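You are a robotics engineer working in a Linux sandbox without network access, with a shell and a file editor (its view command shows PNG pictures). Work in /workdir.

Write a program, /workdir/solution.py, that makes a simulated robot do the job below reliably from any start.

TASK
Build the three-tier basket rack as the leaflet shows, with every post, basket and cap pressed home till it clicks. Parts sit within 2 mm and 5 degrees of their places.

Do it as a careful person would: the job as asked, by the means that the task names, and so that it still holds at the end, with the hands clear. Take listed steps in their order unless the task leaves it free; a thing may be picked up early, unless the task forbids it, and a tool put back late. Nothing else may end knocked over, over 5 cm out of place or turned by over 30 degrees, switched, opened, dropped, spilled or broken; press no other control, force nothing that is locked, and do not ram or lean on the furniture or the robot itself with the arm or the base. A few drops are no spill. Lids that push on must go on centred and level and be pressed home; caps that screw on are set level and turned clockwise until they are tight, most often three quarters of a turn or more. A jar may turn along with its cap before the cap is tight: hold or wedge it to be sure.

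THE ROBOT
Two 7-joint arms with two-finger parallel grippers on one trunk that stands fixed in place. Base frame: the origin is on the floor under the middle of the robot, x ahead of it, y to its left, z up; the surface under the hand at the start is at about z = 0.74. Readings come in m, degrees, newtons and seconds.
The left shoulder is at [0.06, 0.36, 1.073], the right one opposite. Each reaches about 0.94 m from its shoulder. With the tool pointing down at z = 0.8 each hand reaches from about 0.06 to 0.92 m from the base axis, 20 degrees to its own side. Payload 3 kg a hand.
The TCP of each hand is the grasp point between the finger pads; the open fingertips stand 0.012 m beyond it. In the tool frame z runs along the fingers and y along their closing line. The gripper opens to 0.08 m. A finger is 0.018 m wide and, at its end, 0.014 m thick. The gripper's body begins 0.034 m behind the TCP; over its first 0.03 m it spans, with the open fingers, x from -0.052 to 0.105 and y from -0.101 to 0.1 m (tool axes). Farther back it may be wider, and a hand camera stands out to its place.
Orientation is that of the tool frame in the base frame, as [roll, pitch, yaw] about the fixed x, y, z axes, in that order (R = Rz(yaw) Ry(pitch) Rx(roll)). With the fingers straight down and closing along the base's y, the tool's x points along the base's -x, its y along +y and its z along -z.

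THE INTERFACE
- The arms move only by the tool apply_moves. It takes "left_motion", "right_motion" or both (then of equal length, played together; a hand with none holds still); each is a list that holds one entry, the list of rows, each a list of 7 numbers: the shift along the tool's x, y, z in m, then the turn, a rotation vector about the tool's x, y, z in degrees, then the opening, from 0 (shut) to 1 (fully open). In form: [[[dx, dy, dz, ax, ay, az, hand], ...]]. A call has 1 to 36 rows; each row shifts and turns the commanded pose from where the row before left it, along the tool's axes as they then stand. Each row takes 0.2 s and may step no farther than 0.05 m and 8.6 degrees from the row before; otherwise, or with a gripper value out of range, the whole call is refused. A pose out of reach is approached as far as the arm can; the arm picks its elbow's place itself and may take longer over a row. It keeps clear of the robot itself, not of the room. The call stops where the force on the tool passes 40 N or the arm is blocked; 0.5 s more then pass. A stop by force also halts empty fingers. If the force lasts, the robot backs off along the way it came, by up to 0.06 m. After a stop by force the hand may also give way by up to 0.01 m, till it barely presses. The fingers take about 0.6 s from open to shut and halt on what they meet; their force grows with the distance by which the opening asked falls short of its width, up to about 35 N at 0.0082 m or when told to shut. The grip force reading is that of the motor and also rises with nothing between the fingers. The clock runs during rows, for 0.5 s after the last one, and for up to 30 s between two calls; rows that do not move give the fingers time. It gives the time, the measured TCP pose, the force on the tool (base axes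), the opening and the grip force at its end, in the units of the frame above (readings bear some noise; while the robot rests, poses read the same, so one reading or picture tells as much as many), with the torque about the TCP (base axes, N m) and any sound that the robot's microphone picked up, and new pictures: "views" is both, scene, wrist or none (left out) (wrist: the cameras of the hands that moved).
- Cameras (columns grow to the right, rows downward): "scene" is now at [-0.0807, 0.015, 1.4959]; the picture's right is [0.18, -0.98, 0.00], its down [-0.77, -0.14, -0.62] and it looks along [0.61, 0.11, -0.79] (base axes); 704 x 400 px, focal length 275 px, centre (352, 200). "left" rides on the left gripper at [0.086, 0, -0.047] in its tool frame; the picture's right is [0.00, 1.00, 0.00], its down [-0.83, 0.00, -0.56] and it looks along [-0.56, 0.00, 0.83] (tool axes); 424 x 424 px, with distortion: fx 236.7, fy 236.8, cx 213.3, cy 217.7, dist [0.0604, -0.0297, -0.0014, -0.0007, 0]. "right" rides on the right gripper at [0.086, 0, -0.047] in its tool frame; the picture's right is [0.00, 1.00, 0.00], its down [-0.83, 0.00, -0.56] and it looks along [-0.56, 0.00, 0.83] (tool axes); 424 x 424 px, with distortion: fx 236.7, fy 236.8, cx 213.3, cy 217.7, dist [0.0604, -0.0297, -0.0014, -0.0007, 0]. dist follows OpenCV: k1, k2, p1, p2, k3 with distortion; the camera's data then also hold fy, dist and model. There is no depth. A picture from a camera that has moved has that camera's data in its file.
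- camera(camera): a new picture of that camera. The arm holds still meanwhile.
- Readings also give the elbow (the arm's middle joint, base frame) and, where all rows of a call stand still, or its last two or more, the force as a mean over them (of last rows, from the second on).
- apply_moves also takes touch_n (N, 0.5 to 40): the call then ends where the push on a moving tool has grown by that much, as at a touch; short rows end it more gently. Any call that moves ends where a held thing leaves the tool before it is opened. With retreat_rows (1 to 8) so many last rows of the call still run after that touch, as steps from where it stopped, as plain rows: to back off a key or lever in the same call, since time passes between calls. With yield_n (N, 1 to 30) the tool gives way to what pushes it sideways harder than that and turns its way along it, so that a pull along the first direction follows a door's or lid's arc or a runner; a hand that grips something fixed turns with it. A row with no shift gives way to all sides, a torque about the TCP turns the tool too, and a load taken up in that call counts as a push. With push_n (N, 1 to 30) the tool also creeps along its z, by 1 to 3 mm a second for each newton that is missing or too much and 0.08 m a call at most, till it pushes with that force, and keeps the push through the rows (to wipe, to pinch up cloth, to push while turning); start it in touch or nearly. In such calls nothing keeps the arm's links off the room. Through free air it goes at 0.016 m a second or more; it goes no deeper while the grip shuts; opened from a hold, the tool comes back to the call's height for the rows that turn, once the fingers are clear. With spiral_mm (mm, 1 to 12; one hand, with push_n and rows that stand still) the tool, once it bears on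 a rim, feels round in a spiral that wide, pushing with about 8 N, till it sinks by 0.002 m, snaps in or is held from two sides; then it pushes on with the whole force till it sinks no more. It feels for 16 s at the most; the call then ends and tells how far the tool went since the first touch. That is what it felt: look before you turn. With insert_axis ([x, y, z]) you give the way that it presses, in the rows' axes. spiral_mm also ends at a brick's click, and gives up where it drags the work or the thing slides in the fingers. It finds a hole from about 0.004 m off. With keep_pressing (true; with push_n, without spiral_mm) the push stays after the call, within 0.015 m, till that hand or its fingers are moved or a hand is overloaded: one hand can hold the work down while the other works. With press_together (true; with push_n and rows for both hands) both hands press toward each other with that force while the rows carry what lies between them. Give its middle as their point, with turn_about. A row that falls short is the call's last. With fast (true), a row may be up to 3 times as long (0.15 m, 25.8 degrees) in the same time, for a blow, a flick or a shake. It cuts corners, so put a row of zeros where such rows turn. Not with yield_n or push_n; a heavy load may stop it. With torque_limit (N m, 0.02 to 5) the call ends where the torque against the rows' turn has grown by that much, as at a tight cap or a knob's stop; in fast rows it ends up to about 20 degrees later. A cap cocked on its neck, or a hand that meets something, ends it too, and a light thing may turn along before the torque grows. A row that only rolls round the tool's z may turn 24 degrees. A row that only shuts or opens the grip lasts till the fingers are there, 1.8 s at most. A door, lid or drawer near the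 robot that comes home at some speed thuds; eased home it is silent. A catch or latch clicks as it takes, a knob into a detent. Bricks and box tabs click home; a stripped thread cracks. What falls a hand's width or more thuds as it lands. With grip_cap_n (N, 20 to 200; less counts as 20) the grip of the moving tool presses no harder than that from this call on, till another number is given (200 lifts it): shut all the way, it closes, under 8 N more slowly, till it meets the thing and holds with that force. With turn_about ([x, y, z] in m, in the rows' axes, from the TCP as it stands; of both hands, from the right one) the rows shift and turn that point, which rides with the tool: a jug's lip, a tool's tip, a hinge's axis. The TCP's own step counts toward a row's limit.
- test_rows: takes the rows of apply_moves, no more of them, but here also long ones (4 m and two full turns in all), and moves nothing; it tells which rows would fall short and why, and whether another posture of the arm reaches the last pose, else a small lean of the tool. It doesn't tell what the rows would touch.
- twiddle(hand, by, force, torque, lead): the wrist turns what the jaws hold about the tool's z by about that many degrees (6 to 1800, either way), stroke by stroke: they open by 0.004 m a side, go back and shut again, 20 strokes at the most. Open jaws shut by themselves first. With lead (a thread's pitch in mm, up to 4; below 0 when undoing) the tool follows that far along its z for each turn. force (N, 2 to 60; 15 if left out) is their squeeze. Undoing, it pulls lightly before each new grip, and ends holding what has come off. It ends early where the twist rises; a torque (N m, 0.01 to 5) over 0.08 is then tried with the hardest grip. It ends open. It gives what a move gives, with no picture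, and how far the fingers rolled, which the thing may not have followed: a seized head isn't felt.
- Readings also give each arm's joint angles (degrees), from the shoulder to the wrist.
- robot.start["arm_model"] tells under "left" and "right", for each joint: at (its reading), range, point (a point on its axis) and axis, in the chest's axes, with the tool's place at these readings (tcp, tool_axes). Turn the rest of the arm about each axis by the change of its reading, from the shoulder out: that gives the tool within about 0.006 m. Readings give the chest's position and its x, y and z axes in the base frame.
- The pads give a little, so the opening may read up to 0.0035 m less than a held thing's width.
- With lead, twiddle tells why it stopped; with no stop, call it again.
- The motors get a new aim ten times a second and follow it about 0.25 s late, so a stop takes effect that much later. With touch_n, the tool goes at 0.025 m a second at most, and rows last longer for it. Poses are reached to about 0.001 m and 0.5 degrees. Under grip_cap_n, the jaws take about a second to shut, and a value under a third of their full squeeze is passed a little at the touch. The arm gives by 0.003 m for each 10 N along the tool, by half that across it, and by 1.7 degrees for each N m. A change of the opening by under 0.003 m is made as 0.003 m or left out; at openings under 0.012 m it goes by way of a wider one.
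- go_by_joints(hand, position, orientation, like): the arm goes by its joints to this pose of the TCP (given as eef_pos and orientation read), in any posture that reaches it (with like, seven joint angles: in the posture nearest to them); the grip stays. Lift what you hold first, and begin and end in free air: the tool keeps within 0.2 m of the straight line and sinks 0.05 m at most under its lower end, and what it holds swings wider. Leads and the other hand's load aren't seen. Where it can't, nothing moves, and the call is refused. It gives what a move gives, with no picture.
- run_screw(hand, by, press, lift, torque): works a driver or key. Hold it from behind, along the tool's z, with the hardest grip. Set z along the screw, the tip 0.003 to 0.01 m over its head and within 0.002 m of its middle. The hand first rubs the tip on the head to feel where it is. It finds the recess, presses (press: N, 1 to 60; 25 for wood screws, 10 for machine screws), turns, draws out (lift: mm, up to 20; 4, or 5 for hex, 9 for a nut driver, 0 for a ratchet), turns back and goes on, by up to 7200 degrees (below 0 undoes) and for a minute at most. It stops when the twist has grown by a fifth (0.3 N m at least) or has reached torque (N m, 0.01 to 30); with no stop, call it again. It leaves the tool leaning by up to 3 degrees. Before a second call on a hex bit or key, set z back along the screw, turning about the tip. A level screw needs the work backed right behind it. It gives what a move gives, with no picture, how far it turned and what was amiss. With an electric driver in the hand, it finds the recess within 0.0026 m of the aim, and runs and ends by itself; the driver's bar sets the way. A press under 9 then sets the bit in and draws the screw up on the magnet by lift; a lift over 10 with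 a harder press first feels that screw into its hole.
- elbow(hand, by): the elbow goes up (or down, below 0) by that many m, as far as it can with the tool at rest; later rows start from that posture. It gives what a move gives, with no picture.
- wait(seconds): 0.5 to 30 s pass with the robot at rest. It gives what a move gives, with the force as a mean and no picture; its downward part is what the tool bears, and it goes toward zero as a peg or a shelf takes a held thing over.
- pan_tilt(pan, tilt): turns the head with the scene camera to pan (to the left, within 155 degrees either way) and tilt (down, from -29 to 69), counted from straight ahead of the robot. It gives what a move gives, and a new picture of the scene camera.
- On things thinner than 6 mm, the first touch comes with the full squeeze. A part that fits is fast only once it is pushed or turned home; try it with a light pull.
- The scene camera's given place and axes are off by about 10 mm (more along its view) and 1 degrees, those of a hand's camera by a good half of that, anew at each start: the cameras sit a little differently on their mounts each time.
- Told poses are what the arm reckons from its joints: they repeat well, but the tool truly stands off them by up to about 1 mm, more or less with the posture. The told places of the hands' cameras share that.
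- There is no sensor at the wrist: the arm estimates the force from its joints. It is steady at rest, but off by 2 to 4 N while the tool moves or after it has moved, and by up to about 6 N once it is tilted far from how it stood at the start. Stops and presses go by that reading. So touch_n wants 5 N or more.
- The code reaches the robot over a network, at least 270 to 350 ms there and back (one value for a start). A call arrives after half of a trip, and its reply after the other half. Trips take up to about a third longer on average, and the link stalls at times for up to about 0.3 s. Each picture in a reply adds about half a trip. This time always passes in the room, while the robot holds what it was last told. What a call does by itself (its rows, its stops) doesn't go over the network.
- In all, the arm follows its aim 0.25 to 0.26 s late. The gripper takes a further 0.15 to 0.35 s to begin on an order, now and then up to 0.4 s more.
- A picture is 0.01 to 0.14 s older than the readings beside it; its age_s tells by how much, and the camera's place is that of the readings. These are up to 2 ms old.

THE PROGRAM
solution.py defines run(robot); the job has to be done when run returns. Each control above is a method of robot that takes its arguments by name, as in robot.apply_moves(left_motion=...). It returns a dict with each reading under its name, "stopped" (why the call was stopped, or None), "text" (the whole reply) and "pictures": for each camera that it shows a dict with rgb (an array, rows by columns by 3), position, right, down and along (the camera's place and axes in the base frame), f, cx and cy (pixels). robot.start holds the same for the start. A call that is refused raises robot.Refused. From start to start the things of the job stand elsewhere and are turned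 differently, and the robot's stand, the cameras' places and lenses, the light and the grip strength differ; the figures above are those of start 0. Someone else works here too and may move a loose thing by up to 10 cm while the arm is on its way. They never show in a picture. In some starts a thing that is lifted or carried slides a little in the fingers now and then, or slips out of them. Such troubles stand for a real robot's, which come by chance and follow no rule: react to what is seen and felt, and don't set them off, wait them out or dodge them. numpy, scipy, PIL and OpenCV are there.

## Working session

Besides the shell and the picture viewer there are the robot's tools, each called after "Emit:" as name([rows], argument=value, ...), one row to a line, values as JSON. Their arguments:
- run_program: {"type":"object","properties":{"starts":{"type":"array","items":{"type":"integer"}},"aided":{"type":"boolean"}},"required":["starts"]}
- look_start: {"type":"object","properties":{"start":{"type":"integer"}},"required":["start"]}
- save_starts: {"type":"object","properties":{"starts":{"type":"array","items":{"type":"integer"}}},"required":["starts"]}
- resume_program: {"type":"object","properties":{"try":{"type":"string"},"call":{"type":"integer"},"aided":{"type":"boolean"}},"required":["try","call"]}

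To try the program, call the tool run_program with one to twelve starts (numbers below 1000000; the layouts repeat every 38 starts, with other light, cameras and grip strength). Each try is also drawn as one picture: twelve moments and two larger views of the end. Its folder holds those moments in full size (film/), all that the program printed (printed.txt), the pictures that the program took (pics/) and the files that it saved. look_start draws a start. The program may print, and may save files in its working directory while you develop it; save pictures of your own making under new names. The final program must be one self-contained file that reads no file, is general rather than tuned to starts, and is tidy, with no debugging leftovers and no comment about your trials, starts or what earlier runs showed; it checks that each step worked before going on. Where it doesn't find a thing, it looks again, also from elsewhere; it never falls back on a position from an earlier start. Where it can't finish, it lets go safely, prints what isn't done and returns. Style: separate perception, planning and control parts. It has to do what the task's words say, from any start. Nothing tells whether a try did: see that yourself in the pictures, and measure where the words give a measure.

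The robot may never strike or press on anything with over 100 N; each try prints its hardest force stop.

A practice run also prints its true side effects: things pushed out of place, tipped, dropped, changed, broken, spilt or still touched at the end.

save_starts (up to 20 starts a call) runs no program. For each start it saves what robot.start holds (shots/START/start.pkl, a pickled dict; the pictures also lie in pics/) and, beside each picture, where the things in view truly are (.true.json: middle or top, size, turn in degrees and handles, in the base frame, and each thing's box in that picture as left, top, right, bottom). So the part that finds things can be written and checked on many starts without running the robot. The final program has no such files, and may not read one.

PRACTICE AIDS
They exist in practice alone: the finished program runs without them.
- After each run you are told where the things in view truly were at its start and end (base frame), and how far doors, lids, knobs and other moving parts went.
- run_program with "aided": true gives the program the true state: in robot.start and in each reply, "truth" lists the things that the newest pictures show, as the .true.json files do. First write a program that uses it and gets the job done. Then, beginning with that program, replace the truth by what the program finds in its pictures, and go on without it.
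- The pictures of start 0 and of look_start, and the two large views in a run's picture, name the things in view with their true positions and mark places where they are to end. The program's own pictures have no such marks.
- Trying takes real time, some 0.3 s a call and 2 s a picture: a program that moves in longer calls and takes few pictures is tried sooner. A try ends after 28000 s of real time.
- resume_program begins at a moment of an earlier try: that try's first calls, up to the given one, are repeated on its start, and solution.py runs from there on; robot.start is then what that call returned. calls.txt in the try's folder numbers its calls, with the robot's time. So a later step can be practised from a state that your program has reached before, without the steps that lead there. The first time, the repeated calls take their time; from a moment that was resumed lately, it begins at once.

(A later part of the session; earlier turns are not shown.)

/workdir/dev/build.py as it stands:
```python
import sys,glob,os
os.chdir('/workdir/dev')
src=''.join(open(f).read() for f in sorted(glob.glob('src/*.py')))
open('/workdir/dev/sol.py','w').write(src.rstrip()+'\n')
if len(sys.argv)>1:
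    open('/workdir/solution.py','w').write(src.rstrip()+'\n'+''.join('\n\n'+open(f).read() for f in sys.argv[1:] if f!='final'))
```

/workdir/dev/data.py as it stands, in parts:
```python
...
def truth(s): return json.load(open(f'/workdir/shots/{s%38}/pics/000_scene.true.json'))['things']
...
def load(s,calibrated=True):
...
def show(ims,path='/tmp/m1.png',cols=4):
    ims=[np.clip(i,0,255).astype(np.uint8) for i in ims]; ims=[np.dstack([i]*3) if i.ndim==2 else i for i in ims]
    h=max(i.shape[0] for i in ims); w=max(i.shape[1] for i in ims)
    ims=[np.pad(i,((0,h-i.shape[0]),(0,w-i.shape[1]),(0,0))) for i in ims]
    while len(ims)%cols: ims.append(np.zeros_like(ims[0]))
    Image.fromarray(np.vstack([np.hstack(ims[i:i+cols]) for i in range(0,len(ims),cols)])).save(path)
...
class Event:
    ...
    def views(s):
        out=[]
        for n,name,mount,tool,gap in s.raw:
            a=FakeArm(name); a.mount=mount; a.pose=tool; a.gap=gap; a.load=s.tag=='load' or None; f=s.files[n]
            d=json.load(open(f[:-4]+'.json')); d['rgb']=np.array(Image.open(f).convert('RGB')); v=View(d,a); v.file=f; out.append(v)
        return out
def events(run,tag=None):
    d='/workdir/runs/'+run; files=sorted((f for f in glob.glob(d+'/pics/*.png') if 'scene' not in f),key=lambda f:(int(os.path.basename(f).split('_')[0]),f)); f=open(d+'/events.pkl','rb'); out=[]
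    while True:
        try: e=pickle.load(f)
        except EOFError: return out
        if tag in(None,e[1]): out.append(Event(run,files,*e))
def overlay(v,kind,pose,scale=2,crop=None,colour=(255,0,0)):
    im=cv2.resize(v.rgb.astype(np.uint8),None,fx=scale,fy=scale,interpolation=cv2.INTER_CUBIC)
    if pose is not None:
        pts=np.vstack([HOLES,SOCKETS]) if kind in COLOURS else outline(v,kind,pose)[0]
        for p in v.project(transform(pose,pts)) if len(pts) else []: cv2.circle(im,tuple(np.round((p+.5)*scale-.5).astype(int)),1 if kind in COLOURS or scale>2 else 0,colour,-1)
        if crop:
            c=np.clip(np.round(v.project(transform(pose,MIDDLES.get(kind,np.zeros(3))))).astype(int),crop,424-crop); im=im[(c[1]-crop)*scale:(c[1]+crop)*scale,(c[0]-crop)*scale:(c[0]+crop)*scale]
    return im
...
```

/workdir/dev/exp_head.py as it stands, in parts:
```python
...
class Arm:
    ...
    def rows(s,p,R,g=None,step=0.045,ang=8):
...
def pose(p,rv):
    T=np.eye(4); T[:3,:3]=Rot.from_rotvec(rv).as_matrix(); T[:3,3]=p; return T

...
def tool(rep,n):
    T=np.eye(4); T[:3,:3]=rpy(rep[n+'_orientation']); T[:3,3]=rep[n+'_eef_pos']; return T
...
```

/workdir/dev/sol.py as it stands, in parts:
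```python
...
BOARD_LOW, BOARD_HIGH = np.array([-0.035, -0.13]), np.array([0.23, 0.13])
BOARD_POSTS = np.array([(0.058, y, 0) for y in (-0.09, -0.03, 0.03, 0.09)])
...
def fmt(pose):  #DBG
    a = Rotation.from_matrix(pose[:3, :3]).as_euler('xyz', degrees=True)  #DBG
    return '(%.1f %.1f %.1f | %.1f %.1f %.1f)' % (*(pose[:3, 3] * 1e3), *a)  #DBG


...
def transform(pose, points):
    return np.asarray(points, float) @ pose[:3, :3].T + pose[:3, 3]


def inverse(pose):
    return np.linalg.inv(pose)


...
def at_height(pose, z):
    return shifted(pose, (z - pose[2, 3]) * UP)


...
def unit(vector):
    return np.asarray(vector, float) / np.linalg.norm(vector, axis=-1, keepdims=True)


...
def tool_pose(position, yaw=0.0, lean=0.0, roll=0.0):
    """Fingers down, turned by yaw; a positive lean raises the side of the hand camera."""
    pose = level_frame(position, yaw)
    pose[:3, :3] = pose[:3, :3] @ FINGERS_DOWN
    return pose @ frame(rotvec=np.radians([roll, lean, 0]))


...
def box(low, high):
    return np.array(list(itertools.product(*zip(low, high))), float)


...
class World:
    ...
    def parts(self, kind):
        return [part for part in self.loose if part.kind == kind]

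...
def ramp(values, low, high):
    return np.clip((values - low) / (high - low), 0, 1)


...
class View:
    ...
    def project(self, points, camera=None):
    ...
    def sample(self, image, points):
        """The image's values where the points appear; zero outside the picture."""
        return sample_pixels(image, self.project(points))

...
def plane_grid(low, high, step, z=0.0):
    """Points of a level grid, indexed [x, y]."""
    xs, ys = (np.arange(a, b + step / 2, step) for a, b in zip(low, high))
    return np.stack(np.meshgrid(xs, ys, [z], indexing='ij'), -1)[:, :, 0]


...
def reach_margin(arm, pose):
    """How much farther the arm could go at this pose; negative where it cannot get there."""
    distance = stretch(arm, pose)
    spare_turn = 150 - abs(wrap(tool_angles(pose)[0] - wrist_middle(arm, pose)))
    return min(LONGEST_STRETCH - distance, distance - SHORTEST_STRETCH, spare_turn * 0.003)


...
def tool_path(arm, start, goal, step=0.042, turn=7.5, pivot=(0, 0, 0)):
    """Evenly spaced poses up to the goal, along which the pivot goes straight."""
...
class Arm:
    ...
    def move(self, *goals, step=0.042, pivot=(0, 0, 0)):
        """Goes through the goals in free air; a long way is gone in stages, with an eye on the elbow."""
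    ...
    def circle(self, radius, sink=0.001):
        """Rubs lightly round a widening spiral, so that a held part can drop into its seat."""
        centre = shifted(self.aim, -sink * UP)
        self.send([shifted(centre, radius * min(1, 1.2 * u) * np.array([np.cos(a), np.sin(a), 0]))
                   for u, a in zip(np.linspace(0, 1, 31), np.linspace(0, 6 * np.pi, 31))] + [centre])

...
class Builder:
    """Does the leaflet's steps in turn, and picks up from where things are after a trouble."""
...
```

View /tmp/m1.png

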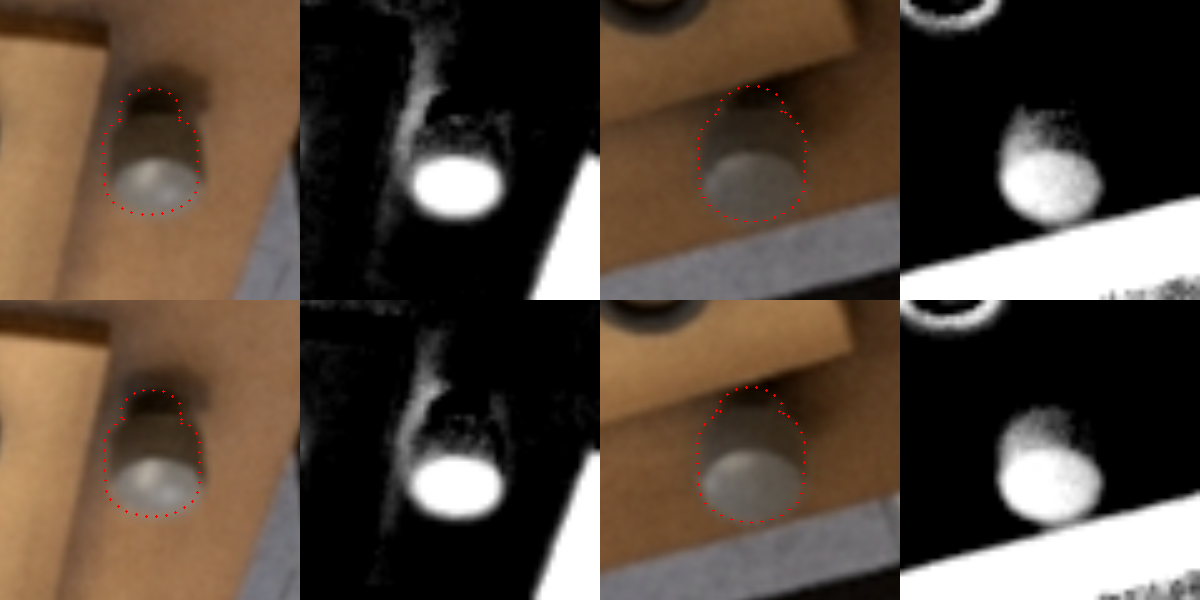

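```bash
cd /workdir/runs; grep -h -A1 "   follow" 03[256]_*/log.txt | grep -B1 "locate cap" | grep follow | awk '{print $3}' | sort -n | head -12 | tr '\n' ' '; echo; grep -h "fallen fits" 03[345]_*/log.txt -A1 | grep -v "^--" | paste - - | awk '/None/' | sed 's/.*fallen fits//' | cut -c1-110 | head -12; echo; for s in 114 134; do grep -B22 -m1 "TROUBLE" 036_start$s/log.txt | grep -v "slide" | cut -c1-130; done; grep -A22 -m1 "TROUBLE" 036_start137/log.txt | cut -c1-150;  grep -B2 -m1 "TROUBLE" 036_start137/log.txt | cut -c1-250
```

```text
0.0 0.02 0.28 0.28 0.36 0.37 0.37 0.43 0.43 0.51 0.55 0.57 
 post [(0.57, 90, -90), (0.71, 77, 85), (0.73, 86, 88), (0.57, 69, -78), (0.58, 93, 91), (0.67, 102, -96), (0.
 post [(0.65, 89, -89), (0.52, 81, -83), (0.51, 92, 1), (0.53, 94, -93), (0.18, 96, 88), (0.57, 101, 97), (0.4
 post [(0.74, 90, -90), (0.63, 101, -85), (0.68, 97, 86), (0.56, 114, -79), (0.73, 92, 89), (0.61, 81, 93), (0
 post [(0.44, 107, -2), (0.53, 93, 0), (0.52, 112, -74), (0.42, 108, 85), (0.39, 72, 179), (0.54, 89, 180), (0
 post [(0.41, 121, -49), (0.29, 123, 43), (0.3, 95, -11), (0.31, 91, 47), (0.39, 59, 130), (0.25, 63, -131), (
 post [(0.4, 119, -19), (0.43, 117, -41), (0.33, 101, -7), (0.45, 117, -44), (0.49, 61, 164), (0.53, 64, 137),
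 post [(0.55, 88, -89), (0.75, 87, -88), (0.75, 90, 89), (0.67, 101, -96), (0.52, 93, 91), (0.78, 95, 92), (0.
 post [(0.31, 77, -87), (0.28, 114, 72), (0.28, 113, 73), (0.44, 95, 3), (0.37, 102, 94), (0.29, 66, -109), (0
 post [(0.4, 88, -94), (0.34, 91, 88), (0.42, 112, -81), (0.41, 102, -88), (0.34, 93, 86), (0.4, 87, -95), (0.
 post [(0.71, 3, -169), (0.56, 2, 42), (0.51, 104, 68), (0.68, 115, 67), (0.48, 71, -110), (0.67, 63, -112)]	 
 post [(0.64, 93, -88), (0.61, 99, -84), (0.6, 100, -82), (0.49, 120, -78), (0.64, 88, 92), (0.63, 82, 96), (0
 post [(0.57, 90, -90), (0.43, 102, -83), (0.49, 97, 3), (0.5, 116, 14), (0.55, 90, 89), (0.44, 80, 98), (0.56

  720    rack (644.5 74.0 928.9 | 0.0 0.0 -89.6)
  728    poke (-0.0 -0.3 0.6 | -0.1 -0.0 0.2) [-0.6, 0.5, 0.1]
  730    press 20 (581.2 -31.2 984.4 | -179.9 -0.4 -159.4) 0.0201
  733    press 30 (581.3 -31.2 984.4 | -179.9 -0.4 -159.4) 0.0201
  736    held 0.6 (-3.5 -0.6 23.3 | 180.0 0.4 180.0) -> (-3.1 -0.7 23.3 | 180.0 0.3 -180.0)
  736    rack (644.3 74.0 928.9 | 0.0 0.0 -89.7)
  743    poke (0.1 0.1 0.7 | 0.4 -0.0 -0.3) [-1.3, 0.8, 0.5]
  745    press 20 (581.4 -30.6 984.5 | 179.6 -0.3 -159.9) 0.0201
  748    press 30 (581.5 -30.7 984.5 | 179.7 -0.3 -159.9) 0.0201
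  752    held 0.4 (-3.1 -0.7 23.3 | 180.0 0.3 -180.0) -> (-3.0 -0.9 23.3 | 180.0 0.3 180.0)
  752    load not seen
  752    rack (644.0 74.1 929.0 | 0.0 0.0 -89.8)
  758    poke (-0.3 -0.1 0.5 | -0.2 0.2 0.3) [-1.0, -1.7, -0.4]
  761    press 20 (580.6 -30.5 984.4 | -179.9 -0.5 -159.4) 0.0201
  764    press 30 (580.8 -30.7 984.3 | 179.9 -0.3 -159.4) 0.0201
  765    held 0.38 (-3.1 -0.7 23.3 | 180.0 0.3 -180.0) -> (-2.3 -0.7 23.3 | -180.0 0.1 -180.0)
  765    load not seen
  765 put aside right (645.0 -240.0 749.6 | -0.0 -0.0 30.0) [30.  0. -0.]
  776    down at (-0.2 0.5 7.2 | -0.3 0.2 -0.2)
  779 TROUBLE the cap does not go into its socket
  672    off 3.8 1.7 (665.2 105.8 1003.4 | 179.2 -6.3 159.7) [16.9, 25.9, 6.9, 92.0, -3.0, 67.2, 4.0]
  674    held 0.8 (-1.0 0.7 21.3 | 179.2 6.3 -180.0) -> (-1.4 0.6 21.2 | 179.2 6.2 -179.9)
  674    rack (602.2 3.9 926.8 | 0.0 0.0 88.8)
  680    poke (0.1 0.7 10.5 | -0.1 -0.0 -0.1) [-0.2, 2.2, 2.6]
  685    poke (-0.1 -0.2 10.5 | -0.1 -0.0 -0.1) [-1.1, 1.9, 3.4]
  690    poke (0.3 -0.4 3.4 | 0.3 0.1 -0.0) [-1.0, 1.6, 3.0]
  692    press 20 (669.6 105.2 983.9 | 178.9 -5.9 159.7) 0.0204
  696    press 30 (671.6 105.4 983.6 | 179.6 -5.1 159.8) 0.0204
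  697    off 3.7 1.1 (668.2 104.9 1003.6 | 179.2 -6.2 159.7) [16.8, 26.5, 6.9, 91.0, -3.4, 67.9, 4.3]
  699    held 0.81 (-1.4 0.6 21.2 | 179.2 6.2 -179.9) -> (-1.5 0.7 21.2 | 179.3 6.1 -179.9)
  699    rack (603.8 4.2 926.9 | 0.0 0.0 88.4)
  705    poke (-0.5 0.0 10.5 | -0.2 0.1 -0.1) [-0.9, 1.8, 1.9]
  710    poke (0.9 0.3 2.6 | -0.2 -0.0 -0.1) [-1.5, 0.4, 3.6]
  712    press 20 (672.4 105.7 983.7 | 179.2 -5.6 158.9) 0.0204
  716    press 30 (676.3 106.1 983.6 | 179.9 -4.6 158.9) 0.0204
  717    off 4.9 1.6 (670.6 105.2 1003.6 | 179.3 -6.1 158.9) [16.4, 26.9, 7.2, 90.6, -3.4, 67.5, 3.4]
  717    held 0.86 (-1.5 0.7 21.2 | 179.3 6.1 -179.9) -> (-0.6 1.0 21.2 | 179.3 5.9 -179.9)
  717 put aside left (749.9 359.9 748.9 | -0.7 -0.0 -60.1) [-60.   6.  -0.]
  727    down at (0.8 0.5 -0.9 | 0.3 0.2 0.0)
  730 TROUBLE the cap does not go into its socket
  621 TROUBLE the cap slipped out of the fingers
  658    posts [0.07, 0.3]
  658    spots [0.99, 0.99, 0.94, 0.9, 0.49, 0.46]
  658 survey {'post': 0, 'cap': 0, 'divider': 2, 'blue': 0, 'pink': 0, 'yellow': 0} table 0.7403 edge 0.549
  670    cap fits [(1.31, 0, 0.7499), (1.83, 1, 0.7499), (1.23, 179, 0.7745), (1.52, 65, 0.7571), (1.38, 67, 0.7574), (1.32, 67, 0.7569), (1.39, 134, 
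  670    spot [ 0.738 -0.351  0.749] ('cap', '(737.4 -351.1 749.9 | -0.1 -0.7 0.0)')
  678    cap fits [(1.37, 1, 0.741), (1.87, 1, 0.741), (1.23, 179, 0.7654), (1.46, 66, 0.7483), (1.25, 67, 0.748), (1.44, 65, 0.7485), (1.3, 65, 0.748
  678    spot [ 0.66  -0.465  0.74 ] ('cap', '(659.9 -465.5 741.0 | -0.1 -0.6 0.0)')
  688    cap fits [(1.43, 1, 0.7413), (2.0, 1, 0.7413), (1.28, 180, 0.7658), (1.18, 69, 0.7483), (1.35, 65, 0.7484), (1.39, 65, 0.7487), (1.36, 65, 0.
  688    spot [0.588 0.369 0.74 ] ('cap', '(585.9 364.2 741.3 | 0.1 -0.5 -0.0)')
  699    cap fits [(1.44, 1, 0.7411), (2.0, 0, 0.741), (1.26, 180, 0.7655), (1.15, 68, 0.7483), (1.32, 64, 0.748), (1.41, 65, 0.7487), (1.36, 65, 0.74
  699    spot [0.588 0.48  0.74 ] ('cap', '(588.2 477.4 741.0 | 0.2 -0.4 -0.0)')
  699 stock {'post': 0, 'cap': 4, 'divider': 2, 'blue': 0, 'pink': 0, 'yellow': 0}
  699 pick cap (737.4 -351.1 749.9 | -0.1 -0.7 0.0)
  699    grasp right fit -0.06 [0. 0. 0.] 0.109
  706    elbow left 0.08 -> 0.06 [ -2. -32. -17.]
  707    elbow left 0.06 -> 0.06 [ -2. -32. -17.]
  711    follow 0.74 (737.5 -350.8 749.9 | 0.1 -0.8 0.0)
  711    locate cap (737.4 -351.1 749.9 | -0.1 -0.7 0.0) -> (737.5 -350.8 749.9 | 0.1 -0.8 0.0)
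  718    grip cap 0.0 [-1.1, -0.2, 1.6]
  720 TROUBLE the fingers missed the cap
  749    elbow left 0.07 -> 0.03 [-12. -31.  -8.]
  749    off 2.6 0.2 (420.0 503.5 1120.3 | -180.0 0.0 -180.0) [-12.5, -30.9, -8.0, 141.2, -4.2, 69.8, -17.9]
  619 fit cap right
  621    STOP stopped in row 4 (right hand): the held thing left the tool; the commanded pose is now the measured one (733.8 -302.9 829.3 | -179.6 0.1 -175.2) 0.0
  621 TROUBLE the cap slipped out of the fingers
```

```bash
cd /workdir/dev; awk '$1>=690 && $1<=736' /workdir/runs/036_start114/log.txt | cut -c1-130; awk '$1>=779 && $1<=812' /workdir/runs/036_start114/log.txt | cut -c1-130; cat > /tmp/t2.py <<'EOF'
from data import *
ims=[]
for e in [e for e in events('036_start114','load') if 690<e.clock<810]:
    v=e.views[0]; ims.append(overlay(v,'cap',v.tool@(e.part.pose if e.result is None else e.result),3,60)); cv2.putText(ims[-1],str(e.clock),(5,15),0,.5,(255,255,255))
show(ims)
EOF
./py -W ignore /tmp/t2.py
```

```text
  691    follow 0.89 (709.1 -242.3 740.6 | 0.0 -0.0 29.9)
  691    locate cap (705.2 -240.2 740.6 | -0.1 0.1 29.9) -> (709.1 -242.3 740.6 | 0.0 -0.0 29.9)
  698    grip cap 0.0201 [-1.6, 0.3, 0.7]
  700 fit cap right
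  705    slide -2.0
  705    held 0.41 (0.6 0.0 23.4 | 180.0 -0.1 180.0) -> (-2.0 -0.8 23.3 | 180.0 0.2 180.0)
  705    rack (644.2 73.6 928.6 | 0.0 0.0 -89.6)
  712    poke (-0.4 0.1 1.3 | -0.1 0.0 0.3) [-1.2, 1.3, 1.0]
  714    press 20 (581.6 -30.8 985.2 | -179.9 -0.3 -158.3) 0.0201
  717    press 30 (581.8 -30.1 984.3 | 179.9 0.0 -158.2) 0.0201
  720    slide -2.0
  720    held 0.44 (-2.0 -0.8 23.3 | 180.0 0.2 180.0) -> (-3.5 -0.6 23.3 | 180.0 0.4 180.0)
  720    rack (644.5 74.0 928.9 | 0.0 0.0 -89.6)
  728    poke (-0.0 -0.3 0.6 | -0.1 -0.0 0.2) [-0.6, 0.5, 0.1]
  730    press 20 (581.2 -31.2 984.4 | -179.9 -0.4 -159.4) 0.0201
  733    press 30 (581.3 -31.2 984.4 | -179.9 -0.4 -159.4) 0.0201
  736    slide -0.0
  736    held 0.6 (-3.5 -0.6 23.3 | 180.0 0.4 180.0) -> (-3.1 -0.7 23.3 | 180.0 0.3 -180.0)
  736    rack (644.3 74.0 928.9 | 0.0 0.0 -89.7)
  779 TROUBLE the cap does not go into its socket
  781 pick cap (644.7 -239.4 749.5 | 0.3 0.2 30.2)
  781    grasp right fit 0.06 [0. 0. 0.] 0.187
  784    follow 0.88 (635.2 -244.9 749.1 | 0.5 0.2 30.2)
  784    locate cap (644.7 -239.4 749.5 | 0.3 0.2 30.2) -> (635.2 -244.9 749.1 | 0.5 0.2 30.2)
  790    grip cap 0.0201 [0.1, -1.6, 0.8]
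  792 fit cap right
  797    slide 0.0
  797    held 0.95 (-0.1 0.0 23.9 | 180.0 -0.4 180.0) -> (0.1 -1.0 23.9 | 179.9 -0.2 -180.0)
  797    rack (644.6 74.6 928.6 | 0.0 0.0 -89.8)
  804    poke (0.1 -0.3 1.3 | -0.1 0.1 0.1) [-0.2, -0.7, 0.9]
  806    heard snap
  806    press 20 (584.7 -28.6 984.4 | -180.0 0.2 -159.7) 0.0201
  810 pick cap (394.2 -186.0 740.9 | -0.1 -0.6 0.0)
  810    grasp right set down 14.18 [  0. -10.   0.] 0.099
```

View /tmp/m1.png

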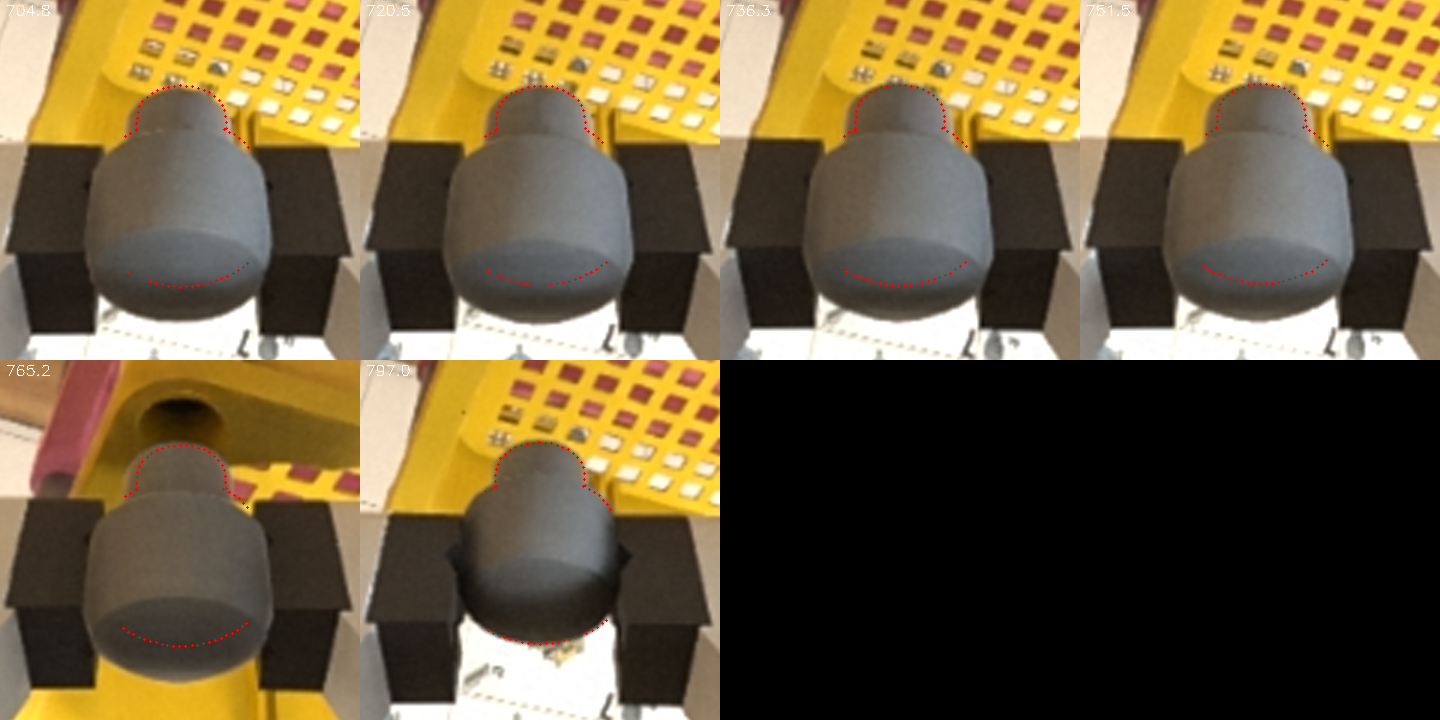

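```bash
cd /workdir/dev; grep -A1 "put aside" /workdir/runs/036_start114/log.txt | cut -c1-130 | head -3; echo; grep -h "down at" /workdir/runs/036_*/log.txt | awk '{print $6}' | sort -n | tr '\n' ' '; cat > /tmp/t2.py <<'EOF'
from data import *
ims=[]
e=[e for e in events('036_start114','locate') if 688<e.clock<693][0]; v=e.views[0]; im=overlay(v,'cap',e.result,2)
w=events('036_start114','survey')[0].world
for b in w.boards:
    print(fmt(b))
    P=transform(b,np.pad(box(BOARD_LOW,BOARD_HIGH),((0,0),(0,1))))[[0,1,3,2,0]]
    for a,c in zip(P,P[1:]):
        for p in v.project(a+np.outer(np.linspace(0,1,60),c-a)): cv2.circle(im,tuple((p*2).astype(int)),1,(0,255,0),-1)
show([im],cols=1)
EOF
./py -W ignore /tmp/t2.py; python3 - <<'EOF'
import json,glob
for s in range(0,38,3):
    for f in glob.glob(f'/workdir/shots/{s}/pics/*.true.json'):
        for t in json.load(open(f))['things']:
            if 'board' in t['name']: print(s,t['name'],t['centre'],t['size'])
EOF
```

```text
  664 put aside right (705.0 -240.0 740.6 | -0.1 -0.0 30.0) [30. -2.  0.]
  674    elbow left 0.07 -> 0.04 [-13. -27. -15.]
--

-12.1 -12.1 -6.6 -2.1 -1.6 -1.5 -1.4 -1.4 -1.4 -1.2 -1.1 -1.1 -1.0 -1.0 -1.0 -1.0 -0.9 -0.9 -0.8 -0.8 -0.7 -0.6 -0.6 -0.6 -0.6 -0.6 -0.6 -0.5 -0.4 -0.4 -0.4 -0.3 -0.3 -0.3 -0.2 -0.0 0.0 0.1 0.4 0.8 1.4 2.2 7.2 (432.0 408.0 749.6 | 0.0 0.0 0.0)
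(447.0 -201.0 749.6 | 0.0 0.0 0.0)
```

View /tmp/m1.png

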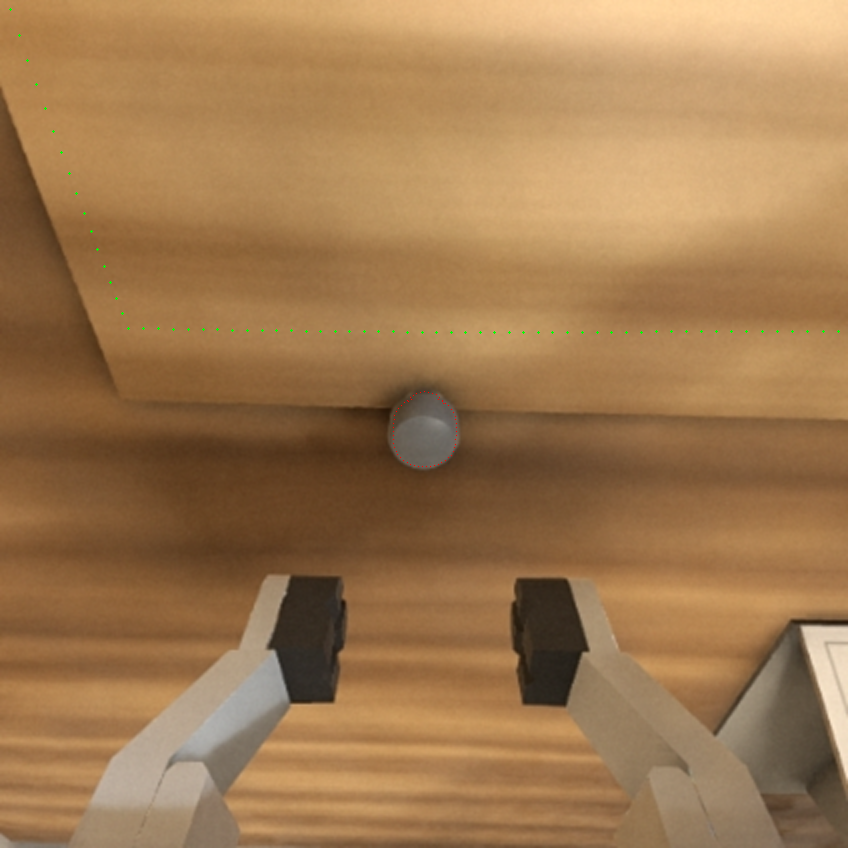

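```bash
cd /workdir/dev; cat > /tmp/t2.py <<'EOF'
from data import *
ims=[]
for s in (133,118,137,120):
    e=events(f'036_start{s}','survey')[-1]; w=e.world; views=e.views
    for b in w.boards:
        grid=transform(b,plane_grid((-.07,-.17),(.30,.17),.001)); acc=0; tot=1e-6
        for v in views:
            wt=(v.sample(v.clear,grid)>.99)*ramp(unit(v.position-grid)[...,2],.45,.95)**6; acc=acc+v.sample(v.rgb,grid)*wt[...,None]; tot=tot+wt
        im=np.clip(acc/tot[...,None]*1.3,0,255).astype(np.uint8).copy()
        for x in (-.035,.261):
            for y in np.arange(-.13,.131,.02): cv2.circle(im,(int(round((y+.17)*1000)),int(round((x+.07)*1000))),1,(0,255,0),-1)
        for y in (-.13,.13):
            for x in np.arange(-.035,.261,.02): cv2.circle(im,(int(round((y+.17)*1000)),int(round((x+.07)*1000))),1,(0,255,0),-1)
        ims.append(im[::-1,::-1])
show(ims,cols=4)
EOF
./py -W ignore /tmp/t2.py
```

```text
(no output)
```

View /tmp/m1.png

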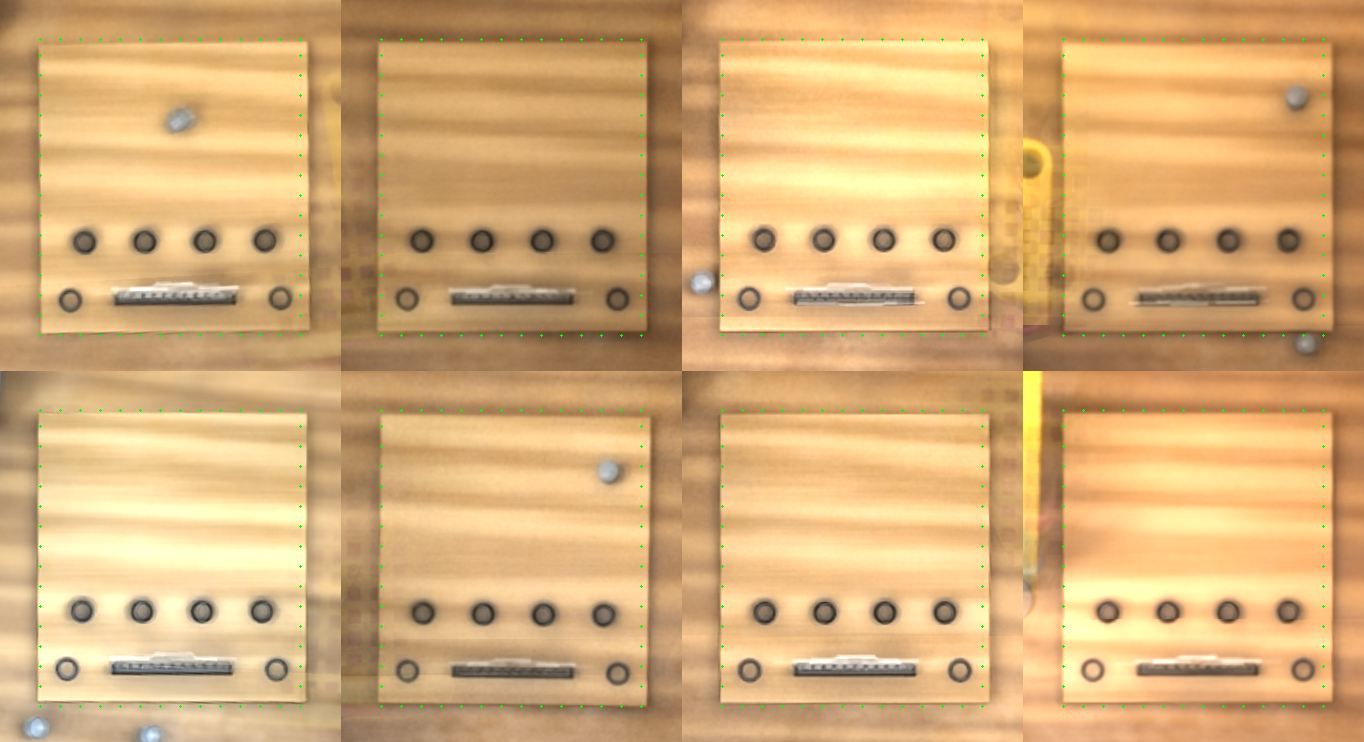

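```bash
cd /workdir/dev; cat > /tmp/t2.py <<'EOF'
from data import *
for s in (133,114,118,120,121,123,137,148,130,134,139,145):
    w=events(f'036_start{s}','survey')[0].world; T=[np.array(t['centre']) for t in truth(s) if 'post' in t['name']]; out=[]
    for b in w.boards:
        H=transform(b,BOARD_POSTS); d=np.array([min(T,key=lambda t:np.linalg.norm(t[:2]-h[:2]))-h for h in H])[:,:2]
        P=np.array([min((p.pose[:3,3] for p in w.parts('post')),key=lambda t:np.linalg.norm(t[:2]-h[:2]))-h for h in H])[:,:2]
        out.append(f'{(d.mean(0)*1e3).round(1)} found {(P.mean(0)*1e3).round(1)}')
    print(s,*out)
EOF
./py -W ignore /tmp/t2.py
```

```text
133 [ 2.8 -2. ] found [-1.2 -3.2] [1. 0.] found [ 0.7 -0.8]
114 [ 4. -3.] found [ 1.5 -2.7] [-0.3 -3. ] found [ 0.8 -1.2]
118 [ 2. -3.] found [ 1.  -1.3] [ 5. -4.] found [ 2.  -4.2]
120 [ 2. -3.] found [ 0.3 -1.5] [ 2. -4.] found [  1. -19.]
121 [2.1 0.5] found [ 0.1 -1. ] [ 2.8 -1. ] found [ 1.3 -1. ]
123 [ 2.2 -2.9] found [ 0.7 -2.7] [ 4. -2.] found [ 2.  -1.5]
137 [ 4.1 -1.3] found [ 1.8 -0.5] [-0.5 -2. ] found [-1. -2.]
148 [ 3.1 -1. ] found [ 1.3 -1.5] [ 2.7 -3. ] found [ 1.8 -1.8]
130 [ 2.1 -3. ] found [ 1.3 -1. ] [ 4. -1.] found [ 2.3 -0. ]
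134 [ 2.3 -4. ] found [ 1.3 -3.5] [ 1.6 -3. ] found [ 1.6 -1.5]
139 [0.3 1.1] found [0.3 0.3] [ 1.1 -1. ] found [ 0.3 -2. ]
145 [ 2.3 -0.7] found [ 0.6 -0.2] [-0.3 -1.7] found [-0.8 -1.2]
```

```bash
cd /workdir/dev; cat > /tmp/tail.py <<'EOF'
def run(robot):
    b=Builder(robot); b.arms['right'].move(tool_pose((.42,-.5,1.12))); a=b.arms['left']; a.move(tool_pose((.45,.1,1.12)))
    for yaw in (20,-60,-150):
        for z in (.8,.96,1.12):
            print('yaw',yaw,'z',z)
            for x in (.28,.24,.2,.16):
                line=''
                for y in (.2,.12,.04,-.04,-.12,-.2,-.28):
                    g=tool_pose((x,y,z),yaw); poses=tool_path('left',a.aim,at_height(g,1.0),.1,20)+[g]; rows=[]
                    for p,q in zip([a.aim,*poses],poses):
                        m=inverse(p)@q; rows.append([*m[:3,3],*Rotation.from_matrix(m[:3,:3]).as_rotvec(degrees=True),.5])
                    t=robot.test_rows(left_motion=[rows])['text']; ok='fall short' not in t or 'no row' in t
                    line+=('.' if ok else 'A' if 'other arm' in t else 'M' if 'meet' in t else 'J' if 'joint' in t else '?')+('+' if reach_margin('left',g)>0 else '-')+' '
                    if not ok and 'other arm' not in t: last=t
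                print('  ',x,line)
    print(last)
EOF
python3 build.py /tmp/tail.py
```

```text
(no output)
```

Emit:
run_program(starts=[4])

```text
start 4: the program ran to its end; ended at 87 s after 254 calls; force stops 0; side effects: none; picture: runs/038_start4/film.png
truly, at the start (base frame, m): footed blue basket middle [0.459, -0.002, 0.767], turned -1.0 degrees; white basket divider middle [0.332, 0.255, 0.774], turned -90.0 degrees; white basket divider middle [0.332, -0.355, 0.774], turned -90.0 degrees; pink basket middle [0.529, 0.289, 0.772], turned 94.0 degrees; yellow basket middle [0.561, -0.229, 0.772], turned -79.0 degrees; grey post middle [0.39, 0.345, 0.793], turned 90.0 degrees; grey post middle [0.39, 0.285, 0.793], turned 90.0 degrees; grey post middle [0.39, 0.225, 0.793], turned 90.0 degrees; grey post middle [0.39, 0.165, 0.793], turned 90.0 degrees; grey post middle [0.39, -0.265, 0.793], turned 90.0 degrees; grey post middle [0.39, -0.325, 0.793], turned 90.0 degrees; grey post middle [0.39, -0.385, 0.793], turned 90.0 degrees; grey post middle [0.39, -0.445, 0.793], turned 90.0 degrees; grey dome cap middle [0.347, 0.405, 0.752], turned 3.0 degrees; grey dome cap middle [0.298, 0.108, 0.752], turned 28.0 degrees; grey dome cap middle [0.309, -0.132, 0.752], turned -67.0 degrees
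truly, at the end (base frame, m): footed blue basket middle [0.459, -0.002, 0.767], turned -1.0 degrees; white basket divider middle [0.332, 0.255, 0.774], turned -90.0 degrees; white basket divider middle [0.332, -0.355, 0.774], turned -90.0 degrees; pink basket middle [0.529, 0.289, 0.772], turned 94.0 degrees; yellow basket middle [0.561, -0.229, 0.772], turned -79.0 degrees; grey post middle [0.39, 0.345, 0.793], turned 90.0 degrees; grey post middle [0.39, 0.285, 0.793], turned 90.0 degrees; grey post middle [0.39, 0.225, 0.793], turned 90.0 degrees; grey post middle [0.39, 0.165, 0.793], turned 90.0 degrees; grey post middle [0.39, -0.265, 0.793], turned 90.0 degrees; grey post middle [0.39, -0.325, 0.793], turned 90.0 degrees; grey post middle [0.39, -0.385, 0.793], turned 90.0 degrees; grey post middle [0.39, -0.445, 0.793], turned 90.0 degrees; grey dome cap middle [0.347, 0.405, 0.752], turned 3.0 degrees; grey dome cap middle [0.298, 0.108, 0.752], turned 28.0 degrees; grey dome cap middle [0.309, -0.132, 0.752], turned -67.0 degrees
yaw 20 z 0.8
   0.28 .+ .+ .+ .+ .+ .+ .+ 
   0.24 J- .+ .+ .+ .+ .+ .+ 
   0.2 J- .+ .+ .+ .+ A+ A+ 
   0.16 J- .- .+ .+ .+ A+ A+ 
yaw 20 z 0.96
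   0.28 .+ .+ .+ .+ .+ .+ .+ 
   0.24 .- .+ .+ .+ .+ .+ .+ 
   0.2 J- .+ .+ .+ .+ A+ A+ 
   0.16 J- .+ .+ .+ .+ A+ A+ 
yaw 20 z 1.12
   0.28 .+ .+ .+ .+ .+ .+ .+ 
   0.24 .+ .+ .+ .+ .+ .+ A+ 
   0.2 .+ .+ .+ .+ .+ A+ A+ 
   0.16 J+ .+ .+ .+ .+ A+ A+ 
yaw -60 z 0.8
   0.28 .+ .+ .+ .+ .+ .+ .+ 
   0.24 J- .+ .+ .+ .+ .+ M+ 
   0.2 J- .+ .+ .+ .+ A+ A+ 
   0.16 M- .- .+ .+ .+ A+ A+ 
yaw -60 z 0.96
   0.28 .+ .+ .+ .+ .+ .+ .+ 
   0.24 .- .+ .+ .+ .+ .+ .+ 
   0.2 J- .+ .+ .+ .+ A+ A+ 
   0.16 M- .+ .+ .+ .+ A+ A+ 
yaw -60 z 1.12
   0.28 .+ .+ .+ .+ .+ .+ .+ 
   0.24 .+ .+ .+ .+ .+ .+ .+ 
   0.2 .+ .+ .+ .+ .+ A+ A+ 
   0.16 M+ .+ .+ .+ .+ A+ A+ 
yaw -150 z 0.8
   0.28 .+ .+ .+ .+ .+ .+ .+ 
   0.24 J- .+ .+ .+ .+ .+ .+ 
   0.2 J- .+ .+ .+ .+ .+ .+ 
   0.16 M- .- .+ .+ .+ .+ A+ 
yaw -150 z 0.96
   0.28 .+ .+ .+ .+ .+ .+ .+ 
   0.24 .- .+ .+ .+ .+ .+ .+ 
   0.2 J- .+ .+ .+ .+ .+ .+ 
   0.16 M- .+ .+ .+ .+ .+ A+ 
yaw -150 z 1.12
   0.28 .+ .+ .+ .+ .+ .+ .+ 
   0.24 .+ .+ .+ .+ .+ .+ .+ 
   0.2 .+ .+ .+ .+ .+ .+ .+ 
   0.16 M+ .+ .+ .+ .+ A+ A+ 
left hand would fall short: row 8, 9 (row 8: the arm would meet the robot's body; short by 0.032 m and 14.0 degrees; another posture of the arm reaches the last pose)
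```

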